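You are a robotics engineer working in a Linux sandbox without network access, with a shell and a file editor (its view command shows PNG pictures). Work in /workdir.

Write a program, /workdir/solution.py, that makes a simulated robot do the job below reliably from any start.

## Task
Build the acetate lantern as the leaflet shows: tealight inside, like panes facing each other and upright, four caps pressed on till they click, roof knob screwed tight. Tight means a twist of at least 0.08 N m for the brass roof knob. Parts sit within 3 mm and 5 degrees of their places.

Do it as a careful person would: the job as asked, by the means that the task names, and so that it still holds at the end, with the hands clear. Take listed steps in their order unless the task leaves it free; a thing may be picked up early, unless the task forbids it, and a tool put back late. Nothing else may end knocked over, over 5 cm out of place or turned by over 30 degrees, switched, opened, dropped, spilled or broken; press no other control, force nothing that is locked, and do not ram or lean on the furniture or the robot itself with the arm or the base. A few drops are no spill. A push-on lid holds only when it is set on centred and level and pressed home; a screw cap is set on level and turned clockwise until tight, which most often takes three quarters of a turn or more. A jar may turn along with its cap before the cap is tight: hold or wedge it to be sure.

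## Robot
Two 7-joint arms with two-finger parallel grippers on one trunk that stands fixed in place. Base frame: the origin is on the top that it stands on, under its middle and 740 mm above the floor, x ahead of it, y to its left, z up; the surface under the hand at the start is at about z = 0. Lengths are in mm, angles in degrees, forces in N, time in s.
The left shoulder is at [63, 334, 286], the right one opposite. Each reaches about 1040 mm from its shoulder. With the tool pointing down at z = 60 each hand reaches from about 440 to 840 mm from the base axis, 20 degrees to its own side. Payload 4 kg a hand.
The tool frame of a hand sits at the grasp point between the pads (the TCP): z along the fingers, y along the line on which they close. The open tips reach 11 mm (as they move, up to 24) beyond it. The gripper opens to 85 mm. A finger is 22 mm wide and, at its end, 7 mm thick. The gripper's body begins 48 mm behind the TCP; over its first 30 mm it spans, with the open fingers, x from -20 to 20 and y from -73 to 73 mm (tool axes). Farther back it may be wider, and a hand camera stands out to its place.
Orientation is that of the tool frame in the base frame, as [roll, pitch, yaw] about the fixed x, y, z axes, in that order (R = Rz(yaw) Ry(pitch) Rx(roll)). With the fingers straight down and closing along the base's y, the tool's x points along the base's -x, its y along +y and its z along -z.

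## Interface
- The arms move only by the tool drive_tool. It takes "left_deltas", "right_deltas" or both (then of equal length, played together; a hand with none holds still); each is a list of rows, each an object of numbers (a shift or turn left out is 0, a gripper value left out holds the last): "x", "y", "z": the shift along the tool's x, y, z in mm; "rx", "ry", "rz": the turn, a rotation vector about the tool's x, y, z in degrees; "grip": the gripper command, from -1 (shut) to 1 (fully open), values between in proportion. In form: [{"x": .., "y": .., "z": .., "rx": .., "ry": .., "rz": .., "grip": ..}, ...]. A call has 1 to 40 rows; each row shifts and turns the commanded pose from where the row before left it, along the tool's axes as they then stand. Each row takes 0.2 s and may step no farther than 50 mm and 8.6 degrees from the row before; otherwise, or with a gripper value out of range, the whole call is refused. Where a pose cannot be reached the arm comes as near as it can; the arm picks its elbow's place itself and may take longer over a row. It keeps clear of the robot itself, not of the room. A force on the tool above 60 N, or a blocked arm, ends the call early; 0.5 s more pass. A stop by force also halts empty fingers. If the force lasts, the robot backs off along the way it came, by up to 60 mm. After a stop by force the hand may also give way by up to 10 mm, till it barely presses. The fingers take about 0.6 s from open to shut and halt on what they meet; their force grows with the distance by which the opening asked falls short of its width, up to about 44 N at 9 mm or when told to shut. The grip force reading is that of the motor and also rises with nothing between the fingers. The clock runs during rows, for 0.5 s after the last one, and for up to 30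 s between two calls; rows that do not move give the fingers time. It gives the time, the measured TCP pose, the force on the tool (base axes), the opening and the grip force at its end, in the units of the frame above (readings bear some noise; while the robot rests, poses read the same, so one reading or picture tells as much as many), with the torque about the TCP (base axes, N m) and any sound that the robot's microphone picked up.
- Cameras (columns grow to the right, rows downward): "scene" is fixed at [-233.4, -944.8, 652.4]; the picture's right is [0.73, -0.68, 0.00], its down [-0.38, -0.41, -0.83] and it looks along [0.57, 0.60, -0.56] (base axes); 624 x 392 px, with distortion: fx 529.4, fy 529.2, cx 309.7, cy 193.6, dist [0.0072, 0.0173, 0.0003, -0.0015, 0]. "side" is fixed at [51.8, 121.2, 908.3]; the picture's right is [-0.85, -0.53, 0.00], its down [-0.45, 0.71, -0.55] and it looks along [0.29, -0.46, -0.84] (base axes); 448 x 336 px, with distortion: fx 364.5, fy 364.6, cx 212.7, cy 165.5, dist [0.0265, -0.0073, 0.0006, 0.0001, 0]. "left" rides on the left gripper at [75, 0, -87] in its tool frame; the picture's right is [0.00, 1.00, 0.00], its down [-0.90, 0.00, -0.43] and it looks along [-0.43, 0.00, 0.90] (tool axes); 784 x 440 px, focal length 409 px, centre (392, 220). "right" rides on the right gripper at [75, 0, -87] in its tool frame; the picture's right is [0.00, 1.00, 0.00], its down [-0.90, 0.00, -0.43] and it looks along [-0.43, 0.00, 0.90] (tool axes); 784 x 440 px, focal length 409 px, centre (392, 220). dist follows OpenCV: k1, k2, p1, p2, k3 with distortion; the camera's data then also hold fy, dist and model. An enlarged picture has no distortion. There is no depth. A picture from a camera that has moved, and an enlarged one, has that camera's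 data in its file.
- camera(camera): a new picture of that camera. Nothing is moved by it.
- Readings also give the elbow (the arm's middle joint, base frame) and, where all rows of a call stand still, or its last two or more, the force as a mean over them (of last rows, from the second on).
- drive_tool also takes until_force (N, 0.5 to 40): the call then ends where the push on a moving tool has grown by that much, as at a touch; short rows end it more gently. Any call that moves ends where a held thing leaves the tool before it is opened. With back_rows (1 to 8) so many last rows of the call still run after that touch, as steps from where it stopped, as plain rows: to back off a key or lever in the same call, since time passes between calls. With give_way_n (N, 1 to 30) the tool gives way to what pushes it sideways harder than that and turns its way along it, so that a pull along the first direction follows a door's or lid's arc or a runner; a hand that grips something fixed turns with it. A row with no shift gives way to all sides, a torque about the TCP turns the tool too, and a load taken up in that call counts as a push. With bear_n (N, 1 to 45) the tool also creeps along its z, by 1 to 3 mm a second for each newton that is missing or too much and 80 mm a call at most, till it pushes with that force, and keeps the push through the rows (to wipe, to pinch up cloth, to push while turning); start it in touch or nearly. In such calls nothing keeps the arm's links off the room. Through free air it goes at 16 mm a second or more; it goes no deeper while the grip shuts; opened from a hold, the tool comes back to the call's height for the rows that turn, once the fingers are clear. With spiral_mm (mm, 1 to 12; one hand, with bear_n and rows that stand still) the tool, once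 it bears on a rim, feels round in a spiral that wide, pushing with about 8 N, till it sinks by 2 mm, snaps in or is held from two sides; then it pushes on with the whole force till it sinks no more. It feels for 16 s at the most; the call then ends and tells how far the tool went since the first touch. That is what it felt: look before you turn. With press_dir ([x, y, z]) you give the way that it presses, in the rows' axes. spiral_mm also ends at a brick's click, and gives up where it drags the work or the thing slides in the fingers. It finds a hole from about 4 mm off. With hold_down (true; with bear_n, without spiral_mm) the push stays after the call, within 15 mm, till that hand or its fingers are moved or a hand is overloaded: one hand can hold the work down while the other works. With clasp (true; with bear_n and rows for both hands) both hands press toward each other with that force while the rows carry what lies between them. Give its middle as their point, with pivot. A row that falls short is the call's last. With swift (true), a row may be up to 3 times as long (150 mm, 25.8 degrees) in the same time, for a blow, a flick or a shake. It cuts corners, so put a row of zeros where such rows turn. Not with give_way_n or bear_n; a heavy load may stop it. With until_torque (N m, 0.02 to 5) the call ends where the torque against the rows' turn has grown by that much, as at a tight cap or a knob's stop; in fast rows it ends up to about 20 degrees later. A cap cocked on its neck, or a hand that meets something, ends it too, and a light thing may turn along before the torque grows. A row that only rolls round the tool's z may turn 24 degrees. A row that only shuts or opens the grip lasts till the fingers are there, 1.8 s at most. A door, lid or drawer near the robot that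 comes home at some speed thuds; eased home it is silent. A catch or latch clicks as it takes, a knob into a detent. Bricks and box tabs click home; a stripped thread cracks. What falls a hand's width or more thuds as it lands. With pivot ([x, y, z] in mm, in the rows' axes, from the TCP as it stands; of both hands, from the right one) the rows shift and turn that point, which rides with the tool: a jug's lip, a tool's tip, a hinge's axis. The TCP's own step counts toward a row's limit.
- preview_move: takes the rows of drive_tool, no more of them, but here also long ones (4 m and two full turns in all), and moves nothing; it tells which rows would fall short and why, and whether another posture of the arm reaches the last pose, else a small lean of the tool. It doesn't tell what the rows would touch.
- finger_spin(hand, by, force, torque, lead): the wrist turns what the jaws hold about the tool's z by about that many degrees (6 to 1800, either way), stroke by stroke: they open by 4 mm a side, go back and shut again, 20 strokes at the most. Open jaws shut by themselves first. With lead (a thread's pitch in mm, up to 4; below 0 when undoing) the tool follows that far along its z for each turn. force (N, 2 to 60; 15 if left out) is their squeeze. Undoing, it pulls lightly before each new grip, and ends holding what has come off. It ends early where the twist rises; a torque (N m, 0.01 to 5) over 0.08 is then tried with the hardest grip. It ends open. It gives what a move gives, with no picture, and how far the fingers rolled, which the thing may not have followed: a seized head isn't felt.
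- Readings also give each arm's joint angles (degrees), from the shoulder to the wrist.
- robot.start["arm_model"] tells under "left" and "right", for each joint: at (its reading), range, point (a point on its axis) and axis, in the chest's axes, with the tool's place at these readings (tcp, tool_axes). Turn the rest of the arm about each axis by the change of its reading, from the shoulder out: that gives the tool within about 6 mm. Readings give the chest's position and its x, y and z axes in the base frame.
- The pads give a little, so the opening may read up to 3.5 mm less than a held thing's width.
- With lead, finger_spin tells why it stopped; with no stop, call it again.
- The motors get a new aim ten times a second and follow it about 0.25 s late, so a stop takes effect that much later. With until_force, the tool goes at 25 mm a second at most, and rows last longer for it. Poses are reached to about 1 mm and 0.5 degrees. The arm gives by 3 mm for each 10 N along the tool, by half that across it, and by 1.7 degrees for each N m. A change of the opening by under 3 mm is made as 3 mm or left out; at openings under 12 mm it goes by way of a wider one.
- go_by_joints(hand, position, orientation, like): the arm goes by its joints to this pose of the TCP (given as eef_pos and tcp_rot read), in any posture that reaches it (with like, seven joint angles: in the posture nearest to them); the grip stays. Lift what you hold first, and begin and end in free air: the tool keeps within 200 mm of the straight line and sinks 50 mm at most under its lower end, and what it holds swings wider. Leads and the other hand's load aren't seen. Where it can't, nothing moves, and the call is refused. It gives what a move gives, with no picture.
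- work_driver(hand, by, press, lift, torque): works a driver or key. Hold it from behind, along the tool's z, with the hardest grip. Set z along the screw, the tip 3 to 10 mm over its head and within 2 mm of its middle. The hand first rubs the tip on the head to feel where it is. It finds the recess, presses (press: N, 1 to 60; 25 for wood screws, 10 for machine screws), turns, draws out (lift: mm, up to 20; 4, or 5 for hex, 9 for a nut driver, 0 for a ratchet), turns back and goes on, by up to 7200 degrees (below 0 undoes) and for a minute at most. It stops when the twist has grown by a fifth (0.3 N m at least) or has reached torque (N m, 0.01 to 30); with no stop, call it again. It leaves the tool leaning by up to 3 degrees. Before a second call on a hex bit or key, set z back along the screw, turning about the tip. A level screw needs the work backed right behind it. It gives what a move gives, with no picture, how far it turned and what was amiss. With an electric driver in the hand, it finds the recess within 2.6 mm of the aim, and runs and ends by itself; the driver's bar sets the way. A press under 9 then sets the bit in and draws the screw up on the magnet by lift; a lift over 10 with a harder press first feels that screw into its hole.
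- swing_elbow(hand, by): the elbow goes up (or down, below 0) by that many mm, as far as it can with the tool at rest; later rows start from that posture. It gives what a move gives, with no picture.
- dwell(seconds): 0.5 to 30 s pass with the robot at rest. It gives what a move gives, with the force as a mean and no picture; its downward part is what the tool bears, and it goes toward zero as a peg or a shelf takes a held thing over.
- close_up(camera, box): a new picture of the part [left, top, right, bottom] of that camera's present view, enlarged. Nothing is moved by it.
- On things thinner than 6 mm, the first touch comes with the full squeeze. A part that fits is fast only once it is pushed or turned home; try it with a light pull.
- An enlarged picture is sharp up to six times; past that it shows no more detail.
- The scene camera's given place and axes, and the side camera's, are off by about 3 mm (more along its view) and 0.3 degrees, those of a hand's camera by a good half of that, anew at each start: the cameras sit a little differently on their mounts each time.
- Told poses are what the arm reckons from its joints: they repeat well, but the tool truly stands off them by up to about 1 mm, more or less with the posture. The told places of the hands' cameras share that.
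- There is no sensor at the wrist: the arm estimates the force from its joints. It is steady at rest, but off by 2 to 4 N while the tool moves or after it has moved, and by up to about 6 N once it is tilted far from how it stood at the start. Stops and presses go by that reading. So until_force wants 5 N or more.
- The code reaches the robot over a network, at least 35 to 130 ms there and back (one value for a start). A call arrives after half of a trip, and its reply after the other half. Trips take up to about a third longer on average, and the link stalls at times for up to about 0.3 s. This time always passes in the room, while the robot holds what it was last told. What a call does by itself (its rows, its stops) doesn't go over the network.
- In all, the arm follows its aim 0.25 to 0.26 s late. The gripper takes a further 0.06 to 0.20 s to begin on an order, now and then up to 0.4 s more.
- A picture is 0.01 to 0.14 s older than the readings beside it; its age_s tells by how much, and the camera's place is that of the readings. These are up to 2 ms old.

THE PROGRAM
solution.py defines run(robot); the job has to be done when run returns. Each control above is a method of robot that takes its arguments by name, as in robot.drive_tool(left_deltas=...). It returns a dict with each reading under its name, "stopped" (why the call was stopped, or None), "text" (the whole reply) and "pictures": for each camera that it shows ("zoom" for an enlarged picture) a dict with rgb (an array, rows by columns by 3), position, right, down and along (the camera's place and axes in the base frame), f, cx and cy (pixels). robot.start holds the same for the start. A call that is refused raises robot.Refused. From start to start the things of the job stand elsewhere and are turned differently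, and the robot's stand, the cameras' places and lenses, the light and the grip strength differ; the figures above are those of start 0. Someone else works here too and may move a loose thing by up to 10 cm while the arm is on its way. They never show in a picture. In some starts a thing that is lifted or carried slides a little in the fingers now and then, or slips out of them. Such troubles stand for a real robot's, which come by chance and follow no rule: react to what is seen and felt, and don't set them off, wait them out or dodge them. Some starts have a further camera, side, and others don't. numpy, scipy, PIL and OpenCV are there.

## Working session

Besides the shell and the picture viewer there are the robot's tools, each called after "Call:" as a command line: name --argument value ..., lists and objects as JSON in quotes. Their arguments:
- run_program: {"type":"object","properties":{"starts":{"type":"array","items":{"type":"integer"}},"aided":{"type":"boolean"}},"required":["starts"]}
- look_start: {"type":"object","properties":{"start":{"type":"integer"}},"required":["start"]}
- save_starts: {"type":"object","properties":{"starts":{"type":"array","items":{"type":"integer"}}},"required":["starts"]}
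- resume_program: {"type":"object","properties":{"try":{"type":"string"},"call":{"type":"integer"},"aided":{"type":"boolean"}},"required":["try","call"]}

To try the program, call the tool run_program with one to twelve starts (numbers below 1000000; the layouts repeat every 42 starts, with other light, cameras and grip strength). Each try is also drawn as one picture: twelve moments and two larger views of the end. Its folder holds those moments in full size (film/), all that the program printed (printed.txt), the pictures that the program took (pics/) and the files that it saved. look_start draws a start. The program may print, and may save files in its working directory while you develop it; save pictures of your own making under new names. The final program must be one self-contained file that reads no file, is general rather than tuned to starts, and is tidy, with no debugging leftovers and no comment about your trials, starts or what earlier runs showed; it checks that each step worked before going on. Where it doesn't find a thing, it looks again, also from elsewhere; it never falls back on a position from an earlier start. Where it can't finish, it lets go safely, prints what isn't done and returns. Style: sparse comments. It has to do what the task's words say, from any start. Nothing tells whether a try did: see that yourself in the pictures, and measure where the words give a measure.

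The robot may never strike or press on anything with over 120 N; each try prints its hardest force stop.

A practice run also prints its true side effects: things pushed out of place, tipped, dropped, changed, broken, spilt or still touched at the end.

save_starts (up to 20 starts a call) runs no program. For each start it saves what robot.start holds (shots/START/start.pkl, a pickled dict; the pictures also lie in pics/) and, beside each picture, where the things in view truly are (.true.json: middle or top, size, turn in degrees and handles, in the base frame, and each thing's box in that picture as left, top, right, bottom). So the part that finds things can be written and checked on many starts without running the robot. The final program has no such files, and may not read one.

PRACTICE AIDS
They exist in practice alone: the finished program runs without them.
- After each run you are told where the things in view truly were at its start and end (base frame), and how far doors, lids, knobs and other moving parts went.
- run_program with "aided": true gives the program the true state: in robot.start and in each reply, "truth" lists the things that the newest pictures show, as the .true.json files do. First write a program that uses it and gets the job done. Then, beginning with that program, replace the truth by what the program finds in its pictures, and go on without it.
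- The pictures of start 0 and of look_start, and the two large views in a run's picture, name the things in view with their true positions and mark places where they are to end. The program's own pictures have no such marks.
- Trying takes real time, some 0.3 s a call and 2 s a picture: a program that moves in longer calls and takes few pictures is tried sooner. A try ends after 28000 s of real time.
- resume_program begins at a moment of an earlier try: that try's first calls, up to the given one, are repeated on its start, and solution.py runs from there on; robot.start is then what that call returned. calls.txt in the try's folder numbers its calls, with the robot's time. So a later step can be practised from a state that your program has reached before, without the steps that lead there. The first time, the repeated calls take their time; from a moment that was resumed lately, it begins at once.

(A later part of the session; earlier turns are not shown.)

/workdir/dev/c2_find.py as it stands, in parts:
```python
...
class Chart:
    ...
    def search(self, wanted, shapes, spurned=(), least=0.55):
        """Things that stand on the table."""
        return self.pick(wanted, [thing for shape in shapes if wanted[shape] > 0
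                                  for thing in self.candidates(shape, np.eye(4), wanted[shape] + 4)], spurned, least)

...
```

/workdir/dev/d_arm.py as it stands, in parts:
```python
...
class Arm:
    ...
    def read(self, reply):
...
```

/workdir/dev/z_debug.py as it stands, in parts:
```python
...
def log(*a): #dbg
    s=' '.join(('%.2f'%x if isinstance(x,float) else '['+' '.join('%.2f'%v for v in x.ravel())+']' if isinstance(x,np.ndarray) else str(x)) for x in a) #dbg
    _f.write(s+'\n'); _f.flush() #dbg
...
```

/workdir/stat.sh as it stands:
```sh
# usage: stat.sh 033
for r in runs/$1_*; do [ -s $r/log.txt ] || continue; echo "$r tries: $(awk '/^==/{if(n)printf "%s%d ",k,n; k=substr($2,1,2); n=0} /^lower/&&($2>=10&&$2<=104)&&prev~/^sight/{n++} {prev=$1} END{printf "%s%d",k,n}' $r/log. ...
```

Call:
run_program --starts '[306,307,308,309,310,311,312,313,314,315,316,317]'

```text
start 306: the program ran to its end; ended at 1012 s after 506 calls; force stops 0; side effects: none; picture: runs/042_start306/film.png
truly, at the start (base frame, mm): lantern base middle [284.0, 8.0, 17.0], turned -90.0 degrees; lantern post middle [296.0, 137.0, 72.0], turned -89.0 degrees; lantern post middle [342.0, 138.0, 72.0], turned -89.0 degrees; lantern post middle [388.0, 139.0, 72.0], turned -89.0 degrees; lantern post middle [434.0, 140.0, 72.0], turned -89.0 degrees; battery tealight middle [178.0, 132.0, 18.0], turned 75.0 degrees; green lantern pane middle [324.0, -225.0, 55.0], turned -115.0 degrees; green lantern pane middle [237.0, -184.0, 55.0], turned -115.0 degrees; red lantern pane middle [281.0, -204.0, 55.0], turned -115.0 degrees; red lantern pane middle [368.0, -245.0, 55.0], turned -115.0 degrees; lantern top frame middle [441.0, -28.0, 5.0], turned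 -86.0 degrees; copper lantern roof middle [430.0, 315.0, 31.0], turned 85.0 degrees; gold post cap middle [455.0, -137.0, 9.0], turned -77.0 degrees; gold post cap middle [223.0, -94.0, 9.0], turned -112.0 degrees; gold post cap middle [101.0, 13.0, 9.0], turned -166.0 degrees; gold post cap middle [80.0, -108.0, 9.0], turned 32.0 degrees
truly, at the end (base frame, mm): lantern base middle [284.0, 8.0, 17.0], turned -90.0 degrees; lantern post middle [235.0, 55.0, 80.0], turned 1.0 degrees; lantern post middle [332.0, -40.0, 80.0], turned 1.0 degrees; lantern post middle [332.0, 56.0, 80.0], turned -89.0 degrees; lantern post middle [236.0, -40.0, 80.0], turned -180.0 degrees; battery tealight middle [284.0, 7.0, 44.0], turned 46.0 degrees; green lantern pane middle [332.0, 8.0, 76.0], turned -90.0 degrees; green lantern pane middle [236.0, 7.0, 76.0], turned -90.0 degrees; red lantern pane middle [284.0, -41.0, 76.0], turned 0.0 degrees; red lantern pane middle [284.0, 55.0, 76.0], turned -180.0 degrees; lantern top frame middle [285.0, 7.0, 133.0], turned -90.0 degrees; copper lantern roof middle [285.0, 7.0, 162.0], turned 0.0 degrees; gold post cap middle [332.0, -40.0, 147.0], turned -85.0 degrees; gold post cap middle [236.0, 55.0, 147.0], turned -76.0 degrees; gold post cap middle [332.0, 56.0, 147.0], turned -10.0 degrees; gold post cap middle [236.0, -41.0, 147.0], turned 42.0 degrees
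The lantern is built.

start 307: the simulator could not run this start; take another

start 308: the program ran to its end; ended at 1204 s after 576 calls; force stops 0; side effects: none; picture: runs/042_start308/film.png
truly, at the start (base frame, mm): lantern base middle [270.0, -381.0, 17.0], turned 92.0 degrees; lantern post middle [169.0, -258.0, 72.0], turned -70.0 degrees; lantern post middle [212.0, -242.0, 72.0], turned -70.0 degrees; lantern post middle [255.0, -227.0, 72.0], turned -70.0 degrees; lantern post middle [298.0, -211.0, 72.0], turned -70.0 degrees; battery tealight middle [117.0, -455.0, 18.0], turned -158.0 degrees; green lantern pane middle [389.0, -578.0, 55.0], turned -91.0 degrees; green lantern pane middle [293.0, -576.0, 55.0], turned -91.0 degrees; red lantern pane middle [341.0, -577.0, 55.0], turned -91.0 degrees; red lantern pane middle [437.0, -579.0, 55.0], turned -91.0 degrees; lantern top frame middle [460.0, -406.0, 5.0], turned -90.0 degrees; copper lantern roof middle [412.0, -160.0, 31.0], turned -134.0 degrees; gold post cap middle [79.0, -651.0, 9.0], turned 50.0 degrees; gold post cap middle [241.0, -563.0, 9.0], turned 167.0 degrees; gold post cap middle [382.0, -718.0, 9.0], turned 134.0 degrees; gold post cap middle [311.0, -709.0, 9.0], turned -11.0 degrees
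truly, at the end (base frame, mm): lantern base middle [270.0, -381.0, 17.0], turned 92.0 degrees; lantern post middle [224.0, -431.0, 80.0], turned 2.0 degrees; lantern post middle [316.0, -331.0, 80.0], turned 2.0 degrees; lantern post middle [220.0, -335.0, 80.0], turned -88.0 degrees; lantern post middle [320.0, -427.0, 80.0], turned -88.0 degrees; battery tealight middle [270.0, -382.0, 44.0], turned -115.0 degrees; green lantern pane middle [269.0, -333.0, 76.0], turned 1.0 degrees; green lantern pane middle [271.0, -429.0, 76.0], turned 1.0 degrees; red lantern pane middle [318.0, -379.0, 76.0], turned -89.0 degrees; red lantern pane middle [222.0, -382.0, 76.0], turned 91.0 degrees; lantern top frame middle [270.0, -381.0, 133.0], turned -89.0 degrees; copper lantern roof middle [270.0, -380.0, 162.0], turned -179.0 degrees; gold post cap middle [224.0, -431.0, 147.0], turned 119.0 degrees; gold post cap middle [220.0, -335.0, 147.0], turned 162.0 degrees; gold post cap middle [316.0, -331.0, 147.0], turned -155.0 degrees; gold post cap middle [320.0, -427.0, 147.0], turned 32.0 degrees
Trouble: the fingers missed the top frame.
The lantern is built.

start 309: the program ran to its end; ended at 1300 s after 606 calls; force stops 0; side effects: none; picture: runs/042_start309/film.png
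truly, at the start (base frame, mm): lantern base middle [321.0, -7.0, 17.0], turned -88.0 degrees; lantern post middle [154.0, 137.0, 72.0], turned -101.0 degrees; lantern post middle [199.0, 128.0, 72.0], turned -101.0 degrees; lantern post middle [245.0, 119.0, 72.0], turned -101.0 degrees; lantern post middle [290.0, 111.0, 72.0], turned -101.0 degrees; battery tealight middle [132.0, -30.0, 18.0], turned 155.0 degrees; green lantern pane middle [412.0, -162.0, 55.0], turned -78.0 degrees; green lantern pane middle [318.0, -182.0, 55.0], turned -78.0 degrees; red lantern pane middle [365.0, -172.0, 55.0], turned -78.0 degrees; red lantern pane middle [459.0, -152.0, 55.0], turned -78.0 degrees; lantern top frame middle [470.0, -15.0, 5.0], turned -90.0 degrees; copper lantern roof middle [481.0, 327.0, 31.0], turned -86.0 degrees; gold post cap middle [178.0, -98.0, 9.0], turned 39.0 degrees; gold post cap middle [165.0, -321.0, 9.0], turned 115.0 degrees; gold post cap middle [244.0, -355.0, 9.0], turned -11.0 degrees; gold post cap middle [189.0, -195.0, 9.0], turned 86.0 degrees
truly, at the end (base frame, mm): lantern base middle [321.0, -7.0, 17.0], turned -88.0 degrees; lantern post middle [271.0, 40.0, 80.0], turned -88.0 degrees; lantern post middle [274.0, -56.0, 80.0], turned 1.0 degrees; lantern post middle [370.0, -53.0, 80.0], turned -88.0 degrees; lantern post middle [368.0, 43.0, 80.0], turned -88.0 degrees; battery tealight middle [321.0, -8.0, 44.0], turned 157.0 degrees; green lantern pane middle [320.0, 42.0, 76.0], turned -178.0 degrees; green lantern pane middle [322.0, -55.0, 76.0], turned 1.0 degrees; red lantern pane middle [273.0, -7.0, 76.0], turned -89.0 degrees; red lantern pane middle [369.0, -5.0, 76.0], turned -89.0 degrees; lantern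 top frame middle [321.0, -6.0, 133.0], turned -89.0 degrees; copper lantern roof middle [321.0, -6.0, 162.0], turned -178.0 degrees; gold post cap middle [368.0, 43.0, 147.0], turned 114.0 degrees; gold post cap middle [271.0, 40.0, 147.0], turned 9.0 degrees; gold post cap middle [274.0, -56.0, 147.0], turned 91.0 degrees; gold post cap middle [370.0, -54.0, 147.0], turned 98.0 degrees
Trouble: the top frame slipped out of the left hand.
The lantern is built.

start 310: the program ran to its end; ended at 1050 s after 485 calls; force stops 0; side effects: none; picture: runs/042_start310/film.png
truly, at the start (base frame, mm): lantern base middle [296.0, -8.0, 17.0], turned -81.0 degrees; lantern post middle [262.0, 154.0, 72.0], turned -101.0 degrees; lantern post middle [307.0, 146.0, 72.0], turned -101.0 degrees; lantern post middle [352.0, 137.0, 72.0], turned -101.0 degrees; lantern post middle [398.0, 129.0, 72.0], turned -101.0 degrees; battery tealight middle [130.0, -25.0, 18.0], turned 163.0 degrees; green lantern pane middle [384.0, -162.0, 55.0], turned -82.0 degrees; green lantern pane middle [289.0, -176.0, 55.0], turned -82.0 degrees; red lantern pane middle [337.0, -169.0, 55.0], turned -82.0 degrees; red lantern pane middle [432.0, -155.0, 55.0], turned -82.0 degrees; lantern top frame middle [460.0, 5.0, 5.0], turned -87.0 degrees; copper lantern roof middle [144.0, 104.0, 31.0], turned -23.0 degrees; gold post cap middle [177.0, -261.0, 9.0], turned -16.0 degrees; gold post cap middle [374.0, -275.0, 9.0], turned -115.0 degrees; gold post cap middle [185.0, -124.0, 9.0], turned 139.0 degrees; gold post cap middle [80.0, -145.0, 9.0], turned 75.0 degrees
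truly, at the end (base frame, mm): lantern base middle [296.0, -8.0, 17.0], turned -81.0 degrees; lantern post middle [336.0, 47.0, 80.0], turned -81.0 degrees; lantern post middle [241.0, 33.0, 80.0], turned 9.0 degrees; lantern post middle [350.0, -48.0, 80.0], turned -171.0 degrees; lantern post middle [255.0, -62.0, 80.0], turned -171.0 degrees; battery tealight middle [296.0, -8.0, 44.0], turned 172.0 degrees; green lantern pane middle [289.0, 40.0, 76.0], turned -172.0 degrees; green lantern pane middle [302.0, -55.0, 76.0], turned 8.0 degrees; red lantern pane middle [343.0, -1.0, 76.0], turned -82.0 degrees; red lantern pane middle [248.0, -15.0, 76.0], turned -82.0 degrees; lantern top frame middle [296.0, -8.0, 133.0], turned -172.0 degrees; copper lantern roof middle [295.0, -8.0, 162.0], turned -83.0 degrees; gold post cap middle [350.0, -48.0, 147.0], turned -71.0 degrees; gold post cap middle [255.0, -62.0, 147.0], turned -47.0 degrees; gold post cap middle [241.0, 33.0, 147.0], turned 167.0 degrees; gold post cap middle [336.0, 47.0, 147.0], turned 105.0 degrees
The lantern is built.

start 311: the program ran to its end; ended at 971 s after 493 calls; force stops 0; side effects: none; picture: runs/042_start311/film.png
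truly, at the start (base frame, mm): lantern base middle [239.0, -400.0, 17.0], turned -151.0 degrees; lantern post middle [217.0, -254.0, 72.0], turned -77.0 degrees; lantern post middle [262.0, -243.0, 72.0], turned -77.0 degrees; lantern post middle [306.0, -232.0, 72.0], turned -77.0 degrees; lantern post middle [351.0, -222.0, 72.0], turned -77.0 degrees; battery tealight middle [199.0, -87.0, 18.0], turned 98.0 degrees; green lantern pane middle [333.0, -584.0, 55.0], turned -73.0 degrees; green lantern pane middle [241.0, -612.0, 55.0], turned -73.0 degrees; red lantern pane middle [287.0, -598.0, 55.0], turned -73.0 degrees; red lantern pane middle [379.0, -570.0, 55.0], turned -73.0 degrees; lantern top frame middle [420.0, -415.0, 5.0], turned -90.0 degrees; copper lantern roof middle [434.0, -187.0, 31.0], turned -1.0 degrees; gold post cap middle [220.0, -759.0, 9.0], turned 53.0 degrees; gold post cap middle [94.0, -520.0, 9.0], turned 29.0 degrees; gold post cap middle [180.0, -701.0, 9.0], turned -162.0 degrees; gold post cap middle [451.0, -744.0, 9.0], turned 56.0 degrees
truly, at the end (base frame, mm): lantern base middle [239.0, -400.0, 17.0], turned -152.0 degrees; lantern post middle [259.0, -335.0, 80.0], turned 28.0 degrees; lantern post middle [174.0, -381.0, 80.0], turned -152.0 degrees; lantern post middle [220.0, -465.0, 80.0], turned -151.0 degrees; lantern post middle [304.0, -420.0, 80.0], turned -152.0 degrees; battery tealight middle [240.0, -400.0, 44.0], turned 7.0 degrees; green lantern pane middle [216.0, -358.0, 76.0], turned 28.0 degrees; green lantern pane middle [261.0, -443.0, 76.0], turned 28.0 degrees; red lantern pane middle [196.0, -422.0, 76.0], turned -62.0 degrees; red lantern pane middle [282.0, -378.0, 76.0], turned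 -63.0 degrees; lantern top frame middle [239.0, -400.0, 133.0], turned -152.0 degrees; copper lantern roof middle [238.0, -400.0, 162.0], turned -62.0 degrees; gold post cap middle [304.0, -420.0, 147.0], turned 100.0 degrees; gold post cap middle [174.0, -381.0, 147.0], turned 117.0 degrees; gold post cap middle [259.0, -335.0, 147.0], turned -96.0 degrees; gold post cap middle [220.0, -465.0, 147.0], turned 146.0 degrees
The lantern is built.

start 312: the program ran to its end; ended at 1279 s after 685 calls; force stops 0; side effects: none; picture: runs/042_start312/film.png
truly, at the start (base frame, mm): lantern base middle [266.0, -403.0, 17.0], turned -150.0 degrees; lantern post middle [232.0, -264.0, 72.0], turned -91.0 degrees; lantern post middle [278.0, -264.0, 72.0], turned -91.0 degrees; lantern post middle [324.0, -265.0, 72.0], turned -91.0 degrees; lantern post middle [370.0, -265.0, 72.0], turned -91.0 degrees; battery tealight middle [145.0, -209.0, 18.0], turned 43.0 degrees; green lantern pane middle [238.0, -581.0, 55.0], turned -100.0 degrees; green lantern pane middle [143.0, -565.0, 55.0], turned -100.0 degrees; red lantern pane middle [191.0, -573.0, 55.0], turned -100.0 degrees; red lantern pane middle [285.0, -590.0, 55.0], turned -100.0 degrees; lantern top frame middle [504.0, -152.0, 5.0], turned -175.0 degrees; copper lantern roof middle [329.0, -89.0, 31.0], turned -96.0 degrees; gold post cap middle [372.0, -664.0, 9.0], turned 74.0 degrees; gold post cap middle [390.0, -703.0, 9.0], turned -134.0 degrees; gold post cap middle [364.0, -563.0, 9.0], turned 40.0 degrees; gold post cap middle [220.0, -737.0, 9.0], turned 62.0 degrees
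truly, at the end (base frame, mm): lantern base middle [266.0, -403.0, 17.0], turned -150.0 degrees; lantern post middle [249.0, -469.0, 80.0], turned -150.0 degrees; lantern post middle [284.0, -338.0, 80.0], turned -150.0 degrees; lantern post middle [332.0, -421.0, 80.0], turned -150.0 degrees; lantern post middle [200.0, -385.0, 80.0], turned 120.0 degrees; battery tealight middle [267.0, -403.0, 44.0], turned 153.0 degrees; green lantern pane middle [291.0, -445.0, 76.0], turned 30.0 degrees; green lantern pane middle [242.0, -361.0, 77.0], turned 30.0 degrees; red lantern pane middle [224.0, -427.0, 76.0], turned -59.0 degrees; red lantern pane middle [308.0, -379.0, 76.0], turned -60.0 degrees; lantern top frame middle [268.0, -403.0, 139.0], turned 120.0 degrees; copper lantern roof middle [329.0, -89.0, 31.0], turned -96.0 degrees; gold post cap middle [372.0, -664.0, 9.0], turned 74.0 degrees; gold post cap middle [390.0, -703.0, 9.0], turned -134.0 degrees; gold post cap middle [364.0, -563.0, 9.0], turned 40.0 degrees; gold post cap middle [220.0, -737.0, 9.0], turned 62.0 degrees
Trouble: the top frame slipped out of the right hand.
Trouble: the lantern is not where it was.
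Trouble: no top frame is to be seen.
Trouble: no top frame is to be seen.
Trouble: no top frame is to be seen.
Trouble: no top frame is to be seen.
Trouble: no top frame is to be seen.
Not done: top frame, cap 1, cap 2, cap 3, cap 4, roof, knob.

start 313: the program ran to its end; ended at 1060 s after 519 calls; force stops 0; side effects: none; picture: runs/042_start313/film.png
truly, at the start (base frame, mm): lantern base middle [200.0, 2.0, 17.0], turned -83.0 degrees; lantern post middle [241.0, 130.0, 72.0], turned -90.0 degrees; lantern post middle [287.0, 130.0, 72.0], turned -90.0 degrees; lantern post middle [333.0, 130.0, 72.0], turned -90.0 degrees; lantern post middle [379.0, 130.0, 72.0], turned -90.0 degrees; battery tealight middle [159.0, 125.0, 18.0], turned -4.0 degrees; green lantern pane middle [316.0, -206.0, 55.0], turned -90.0 degrees; green lantern pane middle [220.0, -206.0, 55.0], turned -90.0 degrees; red lantern pane middle [268.0, -206.0, 55.0], turned -90.0 degrees; red lantern pane middle [364.0, -206.0, 55.0], turned -90.0 degrees; lantern top frame middle [371.0, 8.0, 5.0], turned -172.0 degrees; copper lantern roof middle [366.0, 263.0, 31.0], turned -112.0 degrees; gold post cap middle [218.0, -100.0, 9.0], turned 180.0 degrees; gold post cap middle [368.0, -304.0, 9.0], turned -149.0 degrees; gold post cap middle [124.0, -186.0, 9.0], turned 114.0 degrees; gold post cap middle [165.0, -170.0, 9.0], turned 168.0 degrees
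truly, at the end (base frame, mm): lantern base middle [200.0, 2.0, 17.0], turned -83.0 degrees; lantern post middle [146.0, 44.0, 80.0], turned 7.0 degrees; lantern post middle [242.0, 55.0, 80.0], turned -83.0 degrees; lantern post middle [253.0, -40.0, 80.0], turned -172.0 degrees; lantern post middle [158.0, -51.0, 80.0], turned -173.0 degrees; battery tealight middle [199.0, 3.0, 44.0], turned 23.0 degrees; green lantern pane middle [195.0, 50.0, 76.0], turned 6.0 degrees; green lantern pane middle [205.0, -46.0, 76.0], turned 6.0 degrees; red lantern pane middle [152.0, -3.0, 76.0], turned -84.0 degrees; red lantern pane middle [248.0, 8.0, 76.0], turned -84.0 degrees; lantern top frame middle [200.0, 2.0, 133.0], turned -174.0 degrees; copper lantern roof middle [200.0, 3.0, 162.0], turned -174.0 degrees; gold post cap middle [242.0, 55.0, 147.0], turned 179.0 degrees; gold post cap middle [146.0, 44.0, 147.0], turned -70.0 degrees; gold post cap middle [253.0, -40.0, 147.0], turned 104.0 degrees; gold post cap middle [158.0, -51.0, 147.0], turned 123.0 degrees
The lantern is built.

start 314: the program ran to its end; ended at 1088 s after 535 calls; force stops 0; side effects: none; picture: runs/042_start314/film.png
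truly, at the start (base frame, mm): lantern base middle [246.0, -404.0, 17.0], turned 130.0 degrees; lantern post middle [260.0, -244.0, 72.0], turned -85.0 degrees; lantern post middle [306.0, -240.0, 72.0], turned -85.0 degrees; lantern post middle [351.0, -237.0, 72.0], turned -85.0 degrees; lantern post middle [397.0, -233.0, 72.0], turned -85.0 degrees; battery tealight middle [241.0, -157.0, 18.0], turned 167.0 degrees; green lantern pane middle [299.0, -577.0, 55.0], turned -92.0 degrees; green lantern pane middle [203.0, -574.0, 55.0], turned -92.0 degrees; red lantern pane middle [251.0, -576.0, 55.0], turned -92.0 degrees; red lantern pane middle [347.0, -578.0, 55.0], turned -92.0 degrees; lantern top frame middle [427.0, -394.0, 5.0], turned -85.0 degrees; copper lantern roof middle [428.0, -130.0, 31.0], turned 100.0 degrees; gold post cap middle [488.0, -620.0, 9.0], turned 144.0 degrees; gold post cap middle [160.0, -701.0, 9.0], turned 7.0 degrees; gold post cap middle [292.0, -738.0, 9.0], turned -125.0 degrees; gold post cap middle [427.0, -622.0, 9.0], turned 131.0 degrees
truly, at the end (base frame, mm): lantern base middle [246.0, -404.0, 17.0], turned 130.0 degrees; lantern post middle [253.0, -336.0, 80.0], turned -140.0 degrees; lantern post middle [314.0, -410.0, 80.0], turned -140.0 degrees; lantern post middle [240.0, -471.0, 80.0], turned -140.0 degrees; lantern post middle [179.0, -397.0, 80.0], turned 130.0 degrees; battery tealight middle [246.0, -404.0, 44.0], turned -133.0 degrees; green lantern pane middle [276.0, -441.0, 76.0], turned 39.0 degrees; green lantern pane middle [216.0, -366.0, 76.0], turned 39.0 degrees; red lantern pane middle [209.0, -434.0, 76.0], turned -51.0 degrees; red lantern pane middle [284.0, -374.0, 76.0],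 turned -51.0 degrees; lantern top frame middle [246.0, -404.0, 133.0], turned -141.0 degrees; copper lantern roof middle [246.0, -404.0, 162.0], turned 38.0 degrees; gold post cap middle [253.0, -336.0, 147.0], turned -79.0 degrees; gold post cap middle [179.0, -397.0, 147.0], turned -11.0 degrees; gold post cap middle [314.0, -410.0, 147.0], turned -89.0 degrees; gold post cap middle [240.0, -471.0, 147.0], turned 123.0 degrees
Trouble: the fingers missed the knob.
The lantern is built.

start 315: the simulator could not run this start; take another

start 316: the program ran to its end; ended at 1056 s after 497 calls; force stops 0; side effects: none; picture: runs/042_start316/film.png
truly, at the start (base frame, mm): lantern base middle [173.0, 17.0, 17.0], turned -5.0 degrees; lantern post middle [138.0, 158.0, 72.0], turned -101.0 degrees; lantern post middle [184.0, 149.0, 72.0], turned -101.0 degrees; lantern post middle [229.0, 141.0, 72.0], turned -101.0 degrees; lantern post middle [274.0, 132.0, 72.0], turned -101.0 degrees; battery tealight middle [374.0, 292.0, 18.0], turned 170.0 degrees; green lantern pane middle [357.0, -169.0, 55.0], turned -95.0 degrees; green lantern pane middle [261.0, -161.0, 55.0], turned -95.0 degrees; red lantern pane middle [309.0, -165.0, 55.0], turned -95.0 degrees; red lantern pane middle [405.0, -173.0, 55.0], turned -95.0 degrees; lantern top frame middle [457.0, 12.0, 5.0], turned -96.0 degrees; copper lantern roof middle [281.0, 302.0, 31.0], turned -100.0 degrees; gold post cap middle [361.0, -8.0, 9.0], turned -101.0 degrees; gold post cap middle [275.0, -283.0, 9.0], turned 154.0 degrees; gold post cap middle [432.0, -333.0, 9.0], turned -17.0 degrees; gold post cap middle [398.0, -291.0, 9.0], turned 171.0 degrees
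truly, at the end (base frame, mm): lantern base middle [173.0, 17.0, 17.0], turned -5.0 degrees; lantern post middle [129.0, 69.0, 80.0], turned -95.0 degrees; lantern post middle [217.0, -35.0, 80.0], turned -5.0 degrees; lantern post middle [225.0, 60.0, 80.0], turned -95.0 degrees; lantern post middle [121.0, -27.0, 80.0], turned 175.0 degrees; battery tealight middle [174.0, 16.0, 44.0], turned 95.0 degrees; green lantern pane middle [125.0, 20.0, 76.0], turned -95.0 degrees; green lantern pane middle [221.0, 12.0, 76.0], turned -95.0 degrees; red lantern pane middle [168.0, -31.0, 76.0], turned -6.0 degrees; red lantern pane middle [178.0, 65.0, 76.0], turned 175.0 degrees; lantern top frame middle [173.0, 17.0, 133.0], turned -96.0 degrees; copper lantern roof middle [173.0, 16.0, 162.0], turned -97.0 degrees; gold post cap middle [121.0, -27.0, 147.0], turned -162.0 degrees; gold post cap middle [217.0, -35.0, 147.0], turned 162.0 degrees; gold post cap middle [129.0, 69.0, 147.0], turned 65.0 degrees; gold post cap middle [225.0, 60.0, 147.0], turned -110.0 degrees
The lantern is built.

start 317: the program ran to its end; ended at 1100 s after 540 calls; force stops 0; side effects: none; picture: runs/042_start317/film.png
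truly, at the start (base frame, mm): lantern base middle [262.0, 51.0, 17.0], turned -91.0 degrees; lantern post middle [204.0, 185.0, 72.0], turned -90.0 degrees; lantern post middle [250.0, 185.0, 72.0], turned -90.0 degrees; lantern post middle [296.0, 185.0, 72.0], turned -90.0 degrees; lantern post middle [342.0, 185.0, 72.0], turned -90.0 degrees; battery tealight middle [141.0, 62.0, 18.0], turned 16.0 degrees; green lantern pane middle [344.0, -156.0, 55.0], turned -103.0 degrees; green lantern pane middle [250.0, -135.0, 55.0], turned -103.0 degrees; red lantern pane middle [297.0, -146.0, 55.0], turned -103.0 degrees; red lantern pane middle [390.0, -167.0, 55.0], turned -103.0 degrees; lantern top frame middle [411.0, 52.0, 5.0], turned -91.0 degrees; copper lantern roof middle [294.0, 303.0, 31.0], turned 23.0 degrees; gold post cap middle [175.0, -89.0, 9.0], turned -175.0 degrees; gold post cap middle [121.0, -10.0, 9.0], turned -7.0 degrees; gold post cap middle [78.0, -9.0, 9.0], turned 153.0 degrees; gold post cap middle [331.0, -266.0, 9.0], turned -157.0 degrees
truly, at the end (base frame, mm): lantern base middle [262.0, 51.0, 17.0], turned -91.0 degrees; lantern post middle [309.0, 2.0, 80.0], turned -2.0 degrees; lantern post middle [311.0, 98.0, 80.0], turned -91.0 degrees; lantern post middle [215.0, 100.0, 80.0], turned -1.0 degrees; lantern post middle [213.0, 4.0, 80.0], turned -1.0 degrees; battery tealight middle [262.0, 51.0, 44.0], turned 5.0 degrees; green lantern pane middle [214.0, 52.0, 76.0], turned -92.0 degrees; red lantern pane middle [263.0, 99.0, 76.0], turned 179.0 degrees; lantern top frame middle [263.0, 52.0, 133.0], turned -91.0 degrees; copper lantern roof middle [264.0, 52.0, 162.0], turned -91.0 degrees; gold post cap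 middle [311.0, 98.0, 147.0], turned -133.0 degrees; gold post cap middle [215.0, 100.0, 147.0], turned -130.0 degrees; brass roof knob middle [264.0, 52.0, 196.0], turned -82.0 degrees; post holder middle [273.0, 185.0, 11.0], turned -90.0 degrees; lantern leaflet middle [592.0, 35.0, 133.0], turned -90.0 degrees; light switch rocker middle [685.0, -500.0, 453.0], turned to 7.0 degrees (shut -7.0, open 7.0)
truly, parts that move: light switch rocker turns from -7 (shut) to 7 (open) degrees: 7 at the start, 7 to 7 on the way, 7 at the end
Trouble: the fingers missed the cap.
The lantern is built.
```

```bash
cd /workdir; sh stat.sh 042; awk '/== top frame/{c++} c>=1' runs/042_start312/log.txt | cut -c1-200 | head -90
```

```text
runs/042_start306 tries: te2 po2 po1 po1 po1 to2 ca1 ca1 ca1 ca1 ro1 kn1 thumbs 0 END [] asked for 2.00 2 t 1004.00
runs/042_start307 tries: te1 po1 po2 po1 po1 to1 ca0 thumbs 0  
runs/042_start308 tries: te1 po1 po1 po1 po2 to1 ca1 ca1 ca1 ca1 ro1 kn1 thumbs 2 END [] asked for 2.00 2 t 1198.30
runs/042_start309 tries: te1 po1 po1 po1 po1 to1 ca1 ca1 ca1 ca1 ro1 kn1 thumbs 3 END [] asked for 2.00 2 t 1290.60
runs/042_start310 tries: te1 po1 po1 po1 po1 to1 ca1 ca1 ca1 ca1 ro1 kn1 thumbs 0 END [] asked for 2.00 2 t 1038.70
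runs/042_start311 tries: te1 po2 po1 po1 po2 to1 ca1 ca1 ca1 ca1 ro1 kn1 thumbs 0 END [] asked for 2.00 2 t 965.60
runs/042_start312 tries: te1 po1 po1 po1 po1 to1 thumbs 0 END ['top frame', 'cap 1', 'cap 2', 'cap 3', 'cap 4', 'roof', 'knob'] 
runs/042_start313 tries: te1 po1 po1 po1 po1 to2 ca1 ca1 ca1 ca1 ro1 kn1 thumbs 2 END [] asked for 9.00 2 t 1048.90
runs/042_start314 tries: te1 po1 po1 po1 po1 to1 ca2 ca1 ca2 ca1 ro1 kn1 thumbs 0 END [] asked for 2.00 2 t 1080.80
runs/042_start315 tries: te1 po1 po1 po2 po1 to1 ca1 ca0 thumbs 0  
runs/042_start316 tries: te1 po1 po1 po1 po1 to1 ca1 ca1 ca1 ca1 ro1 kn1 thumbs 0 END [] asked for 2.00 2 t 1047.30
runs/042_start317 tries: te1 po1 po2 po1 po1 to1 ca1 ca1 ca1 ca2 ro1 kn1 thumbs 0 END [] asked for 2.00 2 t 1095.30
== top frame right 8 6.60 [0.00 0.00 1.00] t 539.30
  85 lantern base 0.83 [0.10 -0.70 -0.28 -0.00 0.00 0.03]
  86 guide post [0.16 -0.35 0.00 -0.07 0.04 -0.46]
  87 guide post [-0.25 0.02 -0.00 -0.02 0.06 -0.05]
  88 guide post [0.30 -0.74 0.00 -0.15 -0.03 0.52]
  89 guide post [-0.14 -0.03 0.00 0.01 0.07 -1.49]
pins [0.06 -0.07 -0.14 0.42 0.11 -0.31 -0.02 -0.05]
  90 take top frame 0.89 0.95 [-0.30 -0.56 -1.38 0.00 -0.00 0.03] [1.17]
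grip 31.10 err [-0.25 -0.22 -0.31 -0.14 0.30 -0.25] [1.30 3.00 3.00] t 560.10
  91 lantern base 0.83 [-0.04 0.68 -0.03 0.00 -0.00 0.02]
  92 guide post [0.18 -0.01 0.00 0.03 0.02 -0.16]
  93 guide post [0.23 0.27 0.00 0.16 -0.13 0.87]
  94 guide post [0.05 -0.15 0.00 -0.03 0.01 -0.26]
  95 guide post [0.14 -0.22 0.00 -0.06 -0.04 0.49]
pins [0.19 -0.06 -0.28 0.41 0.11 -0.33 -0.03 -0.04]
lower 28 False [0.34 -0.04 27.92 -0.40 -0.00 -0.02] [-1.20 2.70 1.90]
  96 load top frame 0.82 [1.09 0.33 -6.38 2.50 0.53 0.25] [0.55 0.68 0.57 0.24 0.31 0.40 0.28 0.38 0.29 0.29 0.48 0.54 0.81 0.82 0.81 0.82 0.81 0.82] t 571.80
  97 near post [-0.08 -0.19 0.00 0.00 -0.00 0.00]
sight [1.49 0.45 21.83 2.10 0.43 0.22]
lower 22 False [1.20 0.82 21.58 -0.18 0.03 0.22] [-0.40 1.70 1.60]
lower 14 False [-0.14 0.05 14.08 -0.18 0.03 0.12] [-1.60 2.30 1.40]
lower 7 False [0.41 -0.86 8.05 -0.37 0.14 0.15] [-1.30 2.30 1.80]
STOP stopped in row 4 (right hand): the held thing left the tool; the commanded pose is now the measured one
SLIP top frame [265.95 -404.10 132.38] t 578.60 width 0.00
TROUBLE the top frame slipped out of the right hand
state 578.60
  98 lantern base 0.22 [-0.41 -0.27 0.29 0.00 0.00 -0.23]
TROUBLE the lantern is not where it was
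state 585.60
   lantern [266.29 -402.70 0.20 -0.00 -0.00 30.01] 0.52
   lantern [266.29 -402.69 0.20 -0.00 -0.00 30.03] 0.51
   lantern [227.15 -335.21 0.20 -0.00 -0.00 31.21] 0.27
   lantern [207.91 -440.90 0.20 -0.00 -0.00 33.62] 0.24
   cand pane rack [216.72 -577.89 -0.00 0.00 -0.00 170.10] [0.94 0.98] 0.94 False
   cand pane rack [303.63 -293.77 -0.00 -0.00 -0.00 -0.65] [0.66 0.52] 0.66 False
   cand pane rack [149.39 -566.14 -0.00 0.00 -0.00 170.10] [0.61 0.36] 0.61 True
   cand pane rack [283.69 -589.57 -0.00 0.00 0.00 170.14] [0.51 0.47] 0.51 True
   cand pane rack [246.66 -331.02 0.00 0.00 -0.00 78.46] [0.45 0.38] 0.45 False
   cand post rack [302.06 -264.61 -0.00 0.00 0.00 179.24] [0.97 0.88] 0.97 False
   cand post rack [223.45 -263.49 -0.00 0.00 -0.00 179.11] [0.50 0.39] 0.50 True
   cand post rack [381.28 -265.54 -0.00 0.00 0.00 179.45] [0.46 0.39] 0.46 True
   cand post rack [358.26 515.45 -0.00 0.00 0.00 -7.43] [0.37 0.35] 0.37 False
   cand post rack [280.95 512.04 0.00 0.00 0.00 4.29] [0.35 0.38] 0.35 False
   cand green pane [284.06 -593.03 5.00 0.00 0.00 -102.49] [0.30 0.00] 0.30 False
   cand green pane [240.29 -582.67 5.00 0.00 -0.00 -99.65] [0.30 0.00] 0.30 False
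   cand green pane [190.16 -574.71 5.00 -0.00 0.00 -97.33] [0.30 0.00] 0.30 False
   cand green pane [146.12 -567.36 5.00 -0.00 0.00 -97.22] [0.30 0.00] 0.30 False
   cand red pane [284.06 -593.03 5.00 0.00 0.00 -102.49] [0.30 0.00] 0.30 False
   cand red pane [240.29 -582.67 5.00 0.00 -0.00 -99.65] [0.30 0.00] 0.30 False
   cand red pane [190.16 -574.71 5.00 -0.00 0.00 -97.33] [0.30 0.00] 0.30 False
   cand red pane [146.12 -567.36 5.00 -0.00 0.00 -97.22] [0.30 0.00] 0.30 False
   cand post [371.99 -265.55 6.00 0.00 -0.00 -179.53] [0.45 0.15] 0.45 False
   cand post [325.47 -263.74 6.00 0.00 -0.00 -173.52] [0.44 0.14] 0.44 False
   cand post [277.34 -263.69 6.00 0.00 0.00 -174.66] [0.38 0.09] 0.38 False
   cand post [233.48 -262.19 6.00 0.00 0.00 -177.40] [0.27 0.02] 0.27 False
   cand roof [329.15 -88.75 -0.00 -0.00 0.00 83.45] [0.93 0.95] 0.93 False
   cand top frame [212.47 -419.06 0.00 0.00 0.00 29.76] [0.36 0.09] 0.36 False
   cand roof [334.58 -38.51 -0.00 -0.00 0.00 84.22] [0.28 0.01] 0.28 False
   cand cap [390.72 -702.63 -0.00 -0.00 -0.00 -0.00] [0.99 0.77] 0.99 False
   cand cap [220.88 -737.44 -0.00 -0.00 0.00 0.00] [0.96 0.67] 0.96 False
   cand cap [372.60 -664.44 -0.00 -0.00 -0.00 -0.00] [0.95 0.80] 0.95 False
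   cand cap [364.53 -563.22 -0.00 -0.00 -0.00 -0.00] [0.94 0.76] 0.94 False
   cand knob [183.29 -110.95 -0.00 -0.00 0.00 -0.00] [0.87 0.93] 0.87 False
   cand cap [407.62 209.43 0.00 -0.00 0.00 -0.00] [0.72 0.44] 0.72 False
   cand cap [187.37 -111.60 -0.00 0.00 0.00 0.00] [0.71 0.54] 0.71 True
   cand cap [233.77 379.02 0.00 0.00 -0.00 0.00] [0.64 0.51] 0.64 False
   cand knob [233.56 379.20 -0.00 0.00 0.00 0.00] [0.63 0.47] 0.63 False
   cand cap [414.56 149.57 0.00 -0.00 0.00 0.00] [0.63 0.43] 0.63 False
   cand knob [413.27 209.05 0.00 -0.00 0.00 0.00] [0.55 0.70] 0.55 False
   cand knob [412.65 152.01 0.00 -0.00 0.00 0.00] [0.55 0.66] 0.55 False
   cand knob [394.87 -695.21 -0.00 0.00 -0.00 0.00] [0.47 0.24] 0.47 True
STOCK missing [('top frame', 1)] []
   lantern [266.28 -402.73 0.20 -0.00 -0.00 30.01] 0.50
   lantern [266.27 -402.73 0.20 -0.00 -0.00 30.01] 0.50
   lantern [332.67 -363.49 0.20 -0.00 -0.00 31.61] 0.23
   lantern [232.45 -343.35 0.20 -0.00 -0.00 36.23] 0.25
   cand pane rack [216.52 -577.87 -0.00 -0.00 0.00 170.07] [0.93 0.98] 0.93 False
   cand pane rack [303.58 -293.39 -0.00 0.00 -0.00 -0.54] [0.67 0.50] 0.67 False
   cand pane rack [149.63 -566.19 -0.00 0.00 -0.00 170.04] [0.62 0.39] 0.62 True
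   cand pane rack [283.01 -589.41 -0.00 -0.00 0.00 170.17] [0.53 0.46] 0.53 True
   cand pane rack [245.94 -326.87 -0.00 0.00 0.00 77.09] [0.42 0.35] 0.42 False
   cand post rack [302.10 -264.16 -0.00 0.00 0.00 179.34] [0.96 0.86] 0.96 False
   cand post rack [223.29 -263.26 -0.00 -0.00 -0.00 179.37] [0.50 0.36] 0.50 True
   cand post rack [381.12 -265.15 -0.00 0.00 0.00 179.25] [0.49 0.42] 0.49 True
   cand post rack [350.28 508.64 -0.00 0.00 0.00 7.84] [0.37 0.39] 0.37 False
   cand post rack [281.20 516.55 -0.00 0.00 -0.00 -2.05] [0.36 0.41] 0.36 False
   cand green pane [283.54 -593.21 5.00 0.00 0.00 -101.62] [0.30 0.00] 0.30 False
   cand green pane [240.56 -580.81 5.00 0.00 -0.00 -99.67] [0.30 0.00] 0.30 False
   cand green pane [192.64 -574.58 5.00 0.00 0.00 -100.02] [0.30 0.00] 0.30 False
   cand green pane [142.54 -565.54 5.00 0.00 0.00 -99.23] [0.30 0.00] 0.30 False
```

```bash
cd /workdir; for s in 308 314 317; do grep -v "   cand" runs/042_start$s/log.txt | grep -B4 -A14 "missed" | cut -c1-200; echo; done
```

```text
  91 guide post [1.01 -0.17 0.00 -0.01 -0.13 -0.90]
pins [0.41 0.14 -0.35 0.34 -0.48 -0.37 0.46 -0.13]
  92 take top frame 1.00 0.96 [0.14 0.17 -0.88 -0.00 -0.00 -0.12] [1.28]
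grip 0.00 err [-0.38 0.18 0.44 0.06 -0.00 0.15] [-0.70 0.20 -1.40] t 512.00
TROUBLE the fingers missed the top frame
state 512.00
   lantern [270.08 -380.40 -0.42 0.00 0.00 2.32] 0.93
   lantern [270.08 -380.40 -0.42 0.00 0.00 2.31] 0.93
STOCK missing [] []
state 557.20
== top frame left -22 7.50 [0.00 0.00 1.00] t 540.90
elbow 52.20 [-3.70 9.10 52.10 82.30 -7.10 92.00 9.20]
  93 lantern base 0.95 [0.13 -0.50 -0.09 -0.00 0.00 0.02]
  94 guide post [0.48 -0.04 0.00 0.01 -0.13 -0.20]
  95 guide post [-0.11 0.33 -0.00 0.13 0.12 0.72]
  96 guide post [-0.03 0.14 -0.00 0.03 0.05 0.45]
  97 guide post [0.10 -0.12 -0.00 -0.07 -0.02 0.27]
pins [0.45 0.11 -0.37 0.32 -0.48 -0.38 0.46 -0.08]
  98 take top frame 1.00 0.92 [0.10 0.09 -0.69 -0.00 0.00 0.04] [1.28]

state 751.40
== knob right 0 9.30 [0.00 0.00 1.00] t 751.40
  137 take knob 0.88 0.91 [0.24 -0.17 -0.50 0.00 0.00 -0.00] [1.15]
grip 0.00 err [0.70 -0.11 0.39 0.00 0.40 0.20] [-0.20 -0.80 0.10] t 772.30
TROUBLE the fingers missed the knob
state 772.30
   lantern [245.18 -404.09 -0.49 -0.00 -0.00 39.36] 0.89
   lantern [245.18 -404.09 -0.49 -0.00 -0.00 39.36] 0.89
   lantern [165.34 -340.54 -0.49 -0.00 -0.00 42.96] 0.22
   lantern [151.06 -448.25 -0.49 -0.00 -0.00 37.07] 0.22
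STOCK missing [] []
state 823.70
== knob right 0 8.40 [0.00 0.00 1.00] t 823.70
  138 take knob 0.88 0.92 [0.19 0.08 -0.58 0.00 0.00 0.00] [1.15]
grip 25.60 err [-0.03 0.51 0.39 0.10 0.00 0.10] [-1.00 -0.30 0.50] t 864.40
  139 lantern base 0.89 [-0.66 0.63 0.34 -0.00 -0.00 0.13]
  140 guide roof [-0.06 -0.01 0.00 -0.04 0.09 0.05]
lower 20 False [0.22 0.00 20.15 0.20 -0.00 0.07] [-0.60 -1.10 1.40]
  141 load knob 0.55 [-0.27 0.02 0.39 0.00 -0.35 0.00] [0.55 -0.42 -0.52 0.16 0.17 0.19 0.14 0.20 0.13] t 878.50

state 565.40
== cap 3 left 0 6.40 [0.00 0.00 1.00] t 565.40
  111 take cap 1.00 0.93 [-0.22 0.03 -1.00 -0.00 0.00 0.00] [1.28]
grip 0.00 err [-0.31 -0.02 -0.13 0.30 0.20 -0.10] [-1.00 -0.30 -0.70] t 581.00
TROUBLE the fingers missed the cap
state 581.00
   lantern [261.36 51.19 -0.67 -0.00 -0.00 88.38] 0.90
   lantern [261.36 51.19 -0.67 -0.00 -0.00 88.38] 0.90
   lantern [262.51 148.31 -0.67 -0.00 -0.00 89.04] 0.37
   lantern [258.86 -45.88 -0.67 -0.00 -0.00 87.66] 0.36
STOCK missing [] []
state 626.00
== cap 1 right 8 6.60 [0.00 0.00 1.00] t 626.00
  112 take cap 0.99 0.93 [-0.52 -0.08 -0.99 -0.00 0.00 -0.00] [1.27]
grip 16.70 err [0.09 0.54 0.05 0.13 -0.40 0.20] [0.20 0.50 -1.10] t 674.10
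  113 lantern base 0.84 [-1.39 0.81 0.03 -0.00 0.00 0.05]
  114 guide post [0.17 -0.28 0.00 -0.03 0.02 0.35]
lower 16.60 False [0.27 -0.43 17.24 0.00 0.10 0.16] [1.20 -0.70 -0.50]
  115 load cap 0.94 [-1.58 0.02 0.10 0.00 -0.01 -0.00] [0.94] t 687.80
```

View /workdir/runs/042_start312/film.png

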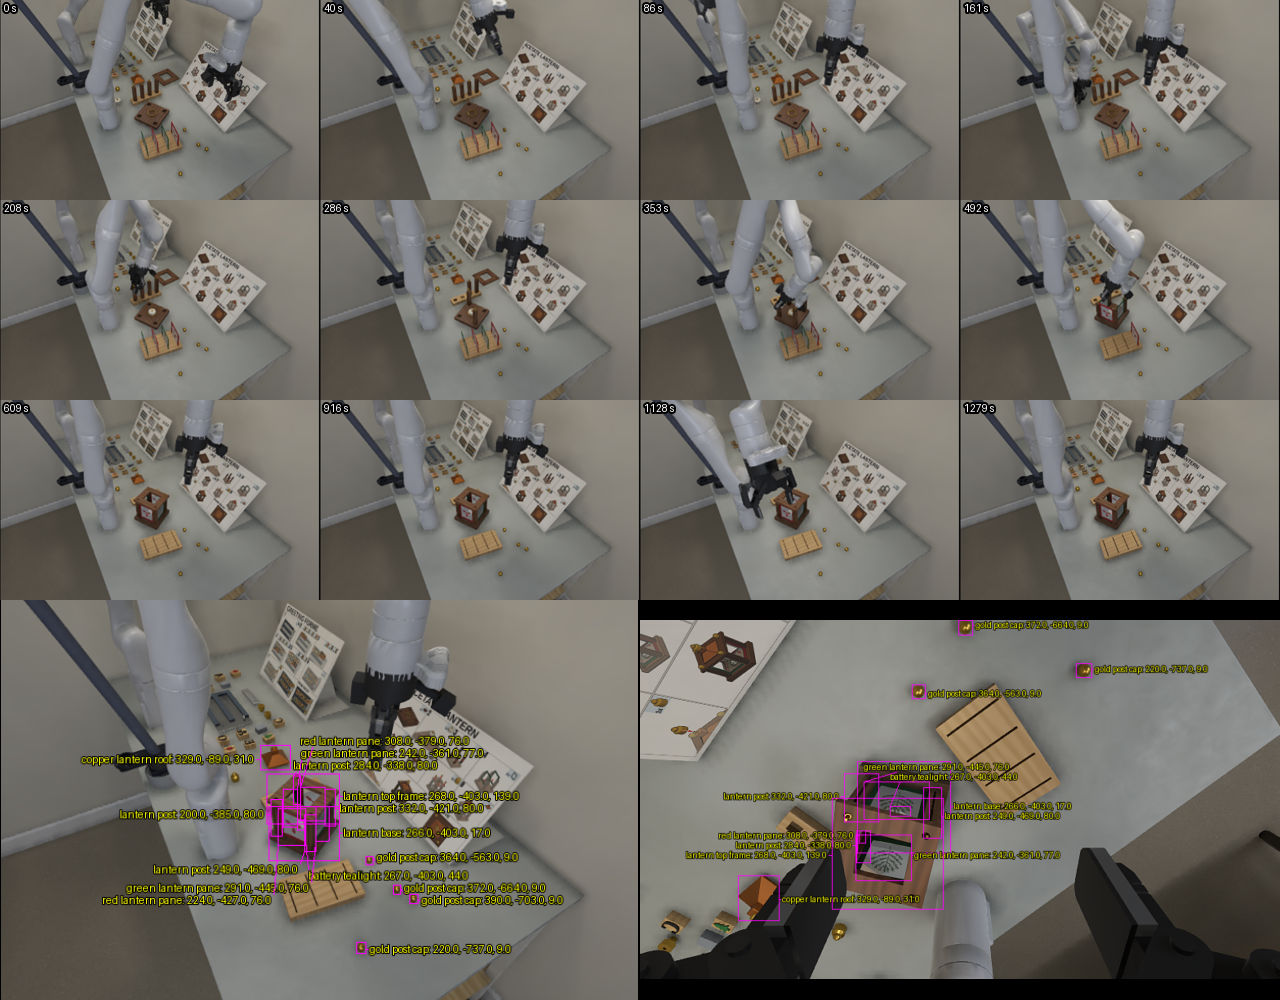

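```bash
cd /workdir; python3 - <<'E'
import glob,re
import numpy as np
for f in sorted(glob.glob('runs/0[2-4]*/log.txt')):
    L=[l for l in open(f).read().split('\n') if 'cand' not in l]
    tg=None;base=None
    for i,l in enumerate(L):
        if l.startswith('grip'): tg=float(l.split()[-1]); n=0
        if l.startswith('lower'): n+=1
        if l.startswith('SLIP'):
            t=float(re.search(r' t ([\d.]+)',l)[1])
            end=[x for x in L if x.startswith('END')]
            print(f[5:17],l[5:70],'dt %.1f'%(t-tg),'lowers',n,'OK' if end==['END []'] else '--')
E
```

```text
Traceback (most recent call last):
  File "<stdin>", line 7, in <module>
ValueError: could not convert string to float: '-1.20]'
```

```bash
cd /workdir; python3 - <<'E'
import glob,re
import numpy as np
for f in sorted(glob.glob('runs/03[1-6]*/log.txt')+glob.glob('runs/04*/log.txt')):
    L=[l for l in open(f).read().split('\n') if 'cand' not in l]
    tg=0;n=0
    for i,l in enumerate(L):
        if l.startswith('grip') and ' t ' in l: tg=float(l.split()[-1]); n=0
        if l.startswith('lower'): n+=1
        if l.startswith('SLIP'):
            t=float(re.search(r' t ([\d.]+)',l)[1])
            end=[x for x in L if x.startswith('END')]
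            print(f[5:17],l[5:70],'dt %.1f'%(t-tg),'lowers',n,'OK' if end==['END []'] else '--')
E
```

```text
031_start17/ post [173.06 -379.24 49.64] t 268.10 width 0.00 dt 8.8 lowers 0 --
031_start3/l cap [411.97 -69.38 177.80] t 676.00 width 0.00 dt 3.6 lowers 0 --
033_start64/ roof [280.15 301.46 177.10] t 757.80 width 0.00 dt 2.8 lowers 0 OK
033_start67/ cap [173.72 -196.67 171.20] t 559.60 width 0.00 dt 3.7 lowers 0 OK
034_start94/ top frame [427.78 8.93 20.12] t 472.40 width 0.00 dt 1.3 lowers 0 OK
035_start158 post [255.66 -360.23 59.80] t 182.30 width 5.20 dt 6.9 lowers 0 --
036_start133 roof [284.55 -135.75 179.31] t 810.80 width 0.00 dt 4.0 lowers 0 OK
036_start201 top frame [456.66 -347.15 173.32] t 559.90 width 0.00 dt 2.9 lowers 0 --
036_start201 cap [290.93 -386.80 178.09] t 733.00 width 0.00 dt 4.2 lowers 0 --
036_start201 cap [477.95 -137.51 186.40] t 863.30 width 0.00 dt 14.8 lowers 0 --
040_start300 post [150.86 125.25 27.22] t 253.10 width 0.00 dt 12.3 lowers 1 OK
040_start301 knob [466.05 -198.56 156.20] t 929.40 width 0.00 dt 3.0 lowers 0 --
040_start301 knob [439.72 39.30 217.48] t 1046.20 width 0.00 dt 11.0 lowers 0 --
040_start304 top frame [430.40 8.91 171.10] t 499.60 width 0.00 dt 4.7 lowers 0 OK
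040_start305 cap [251.96 -776.11 21.20] t 588.00 width 6.50 dt 1.9 lowers 0 OK
042_start309 top frame [469.92 -14.49 133.96] t 586.70 width 0.00 dt 4.2 lowers 0 OK
042_start312 top frame [265.95 -404.10 132.38] t 578.60 width 0.00 dt 18.5 lowers 4 --
```

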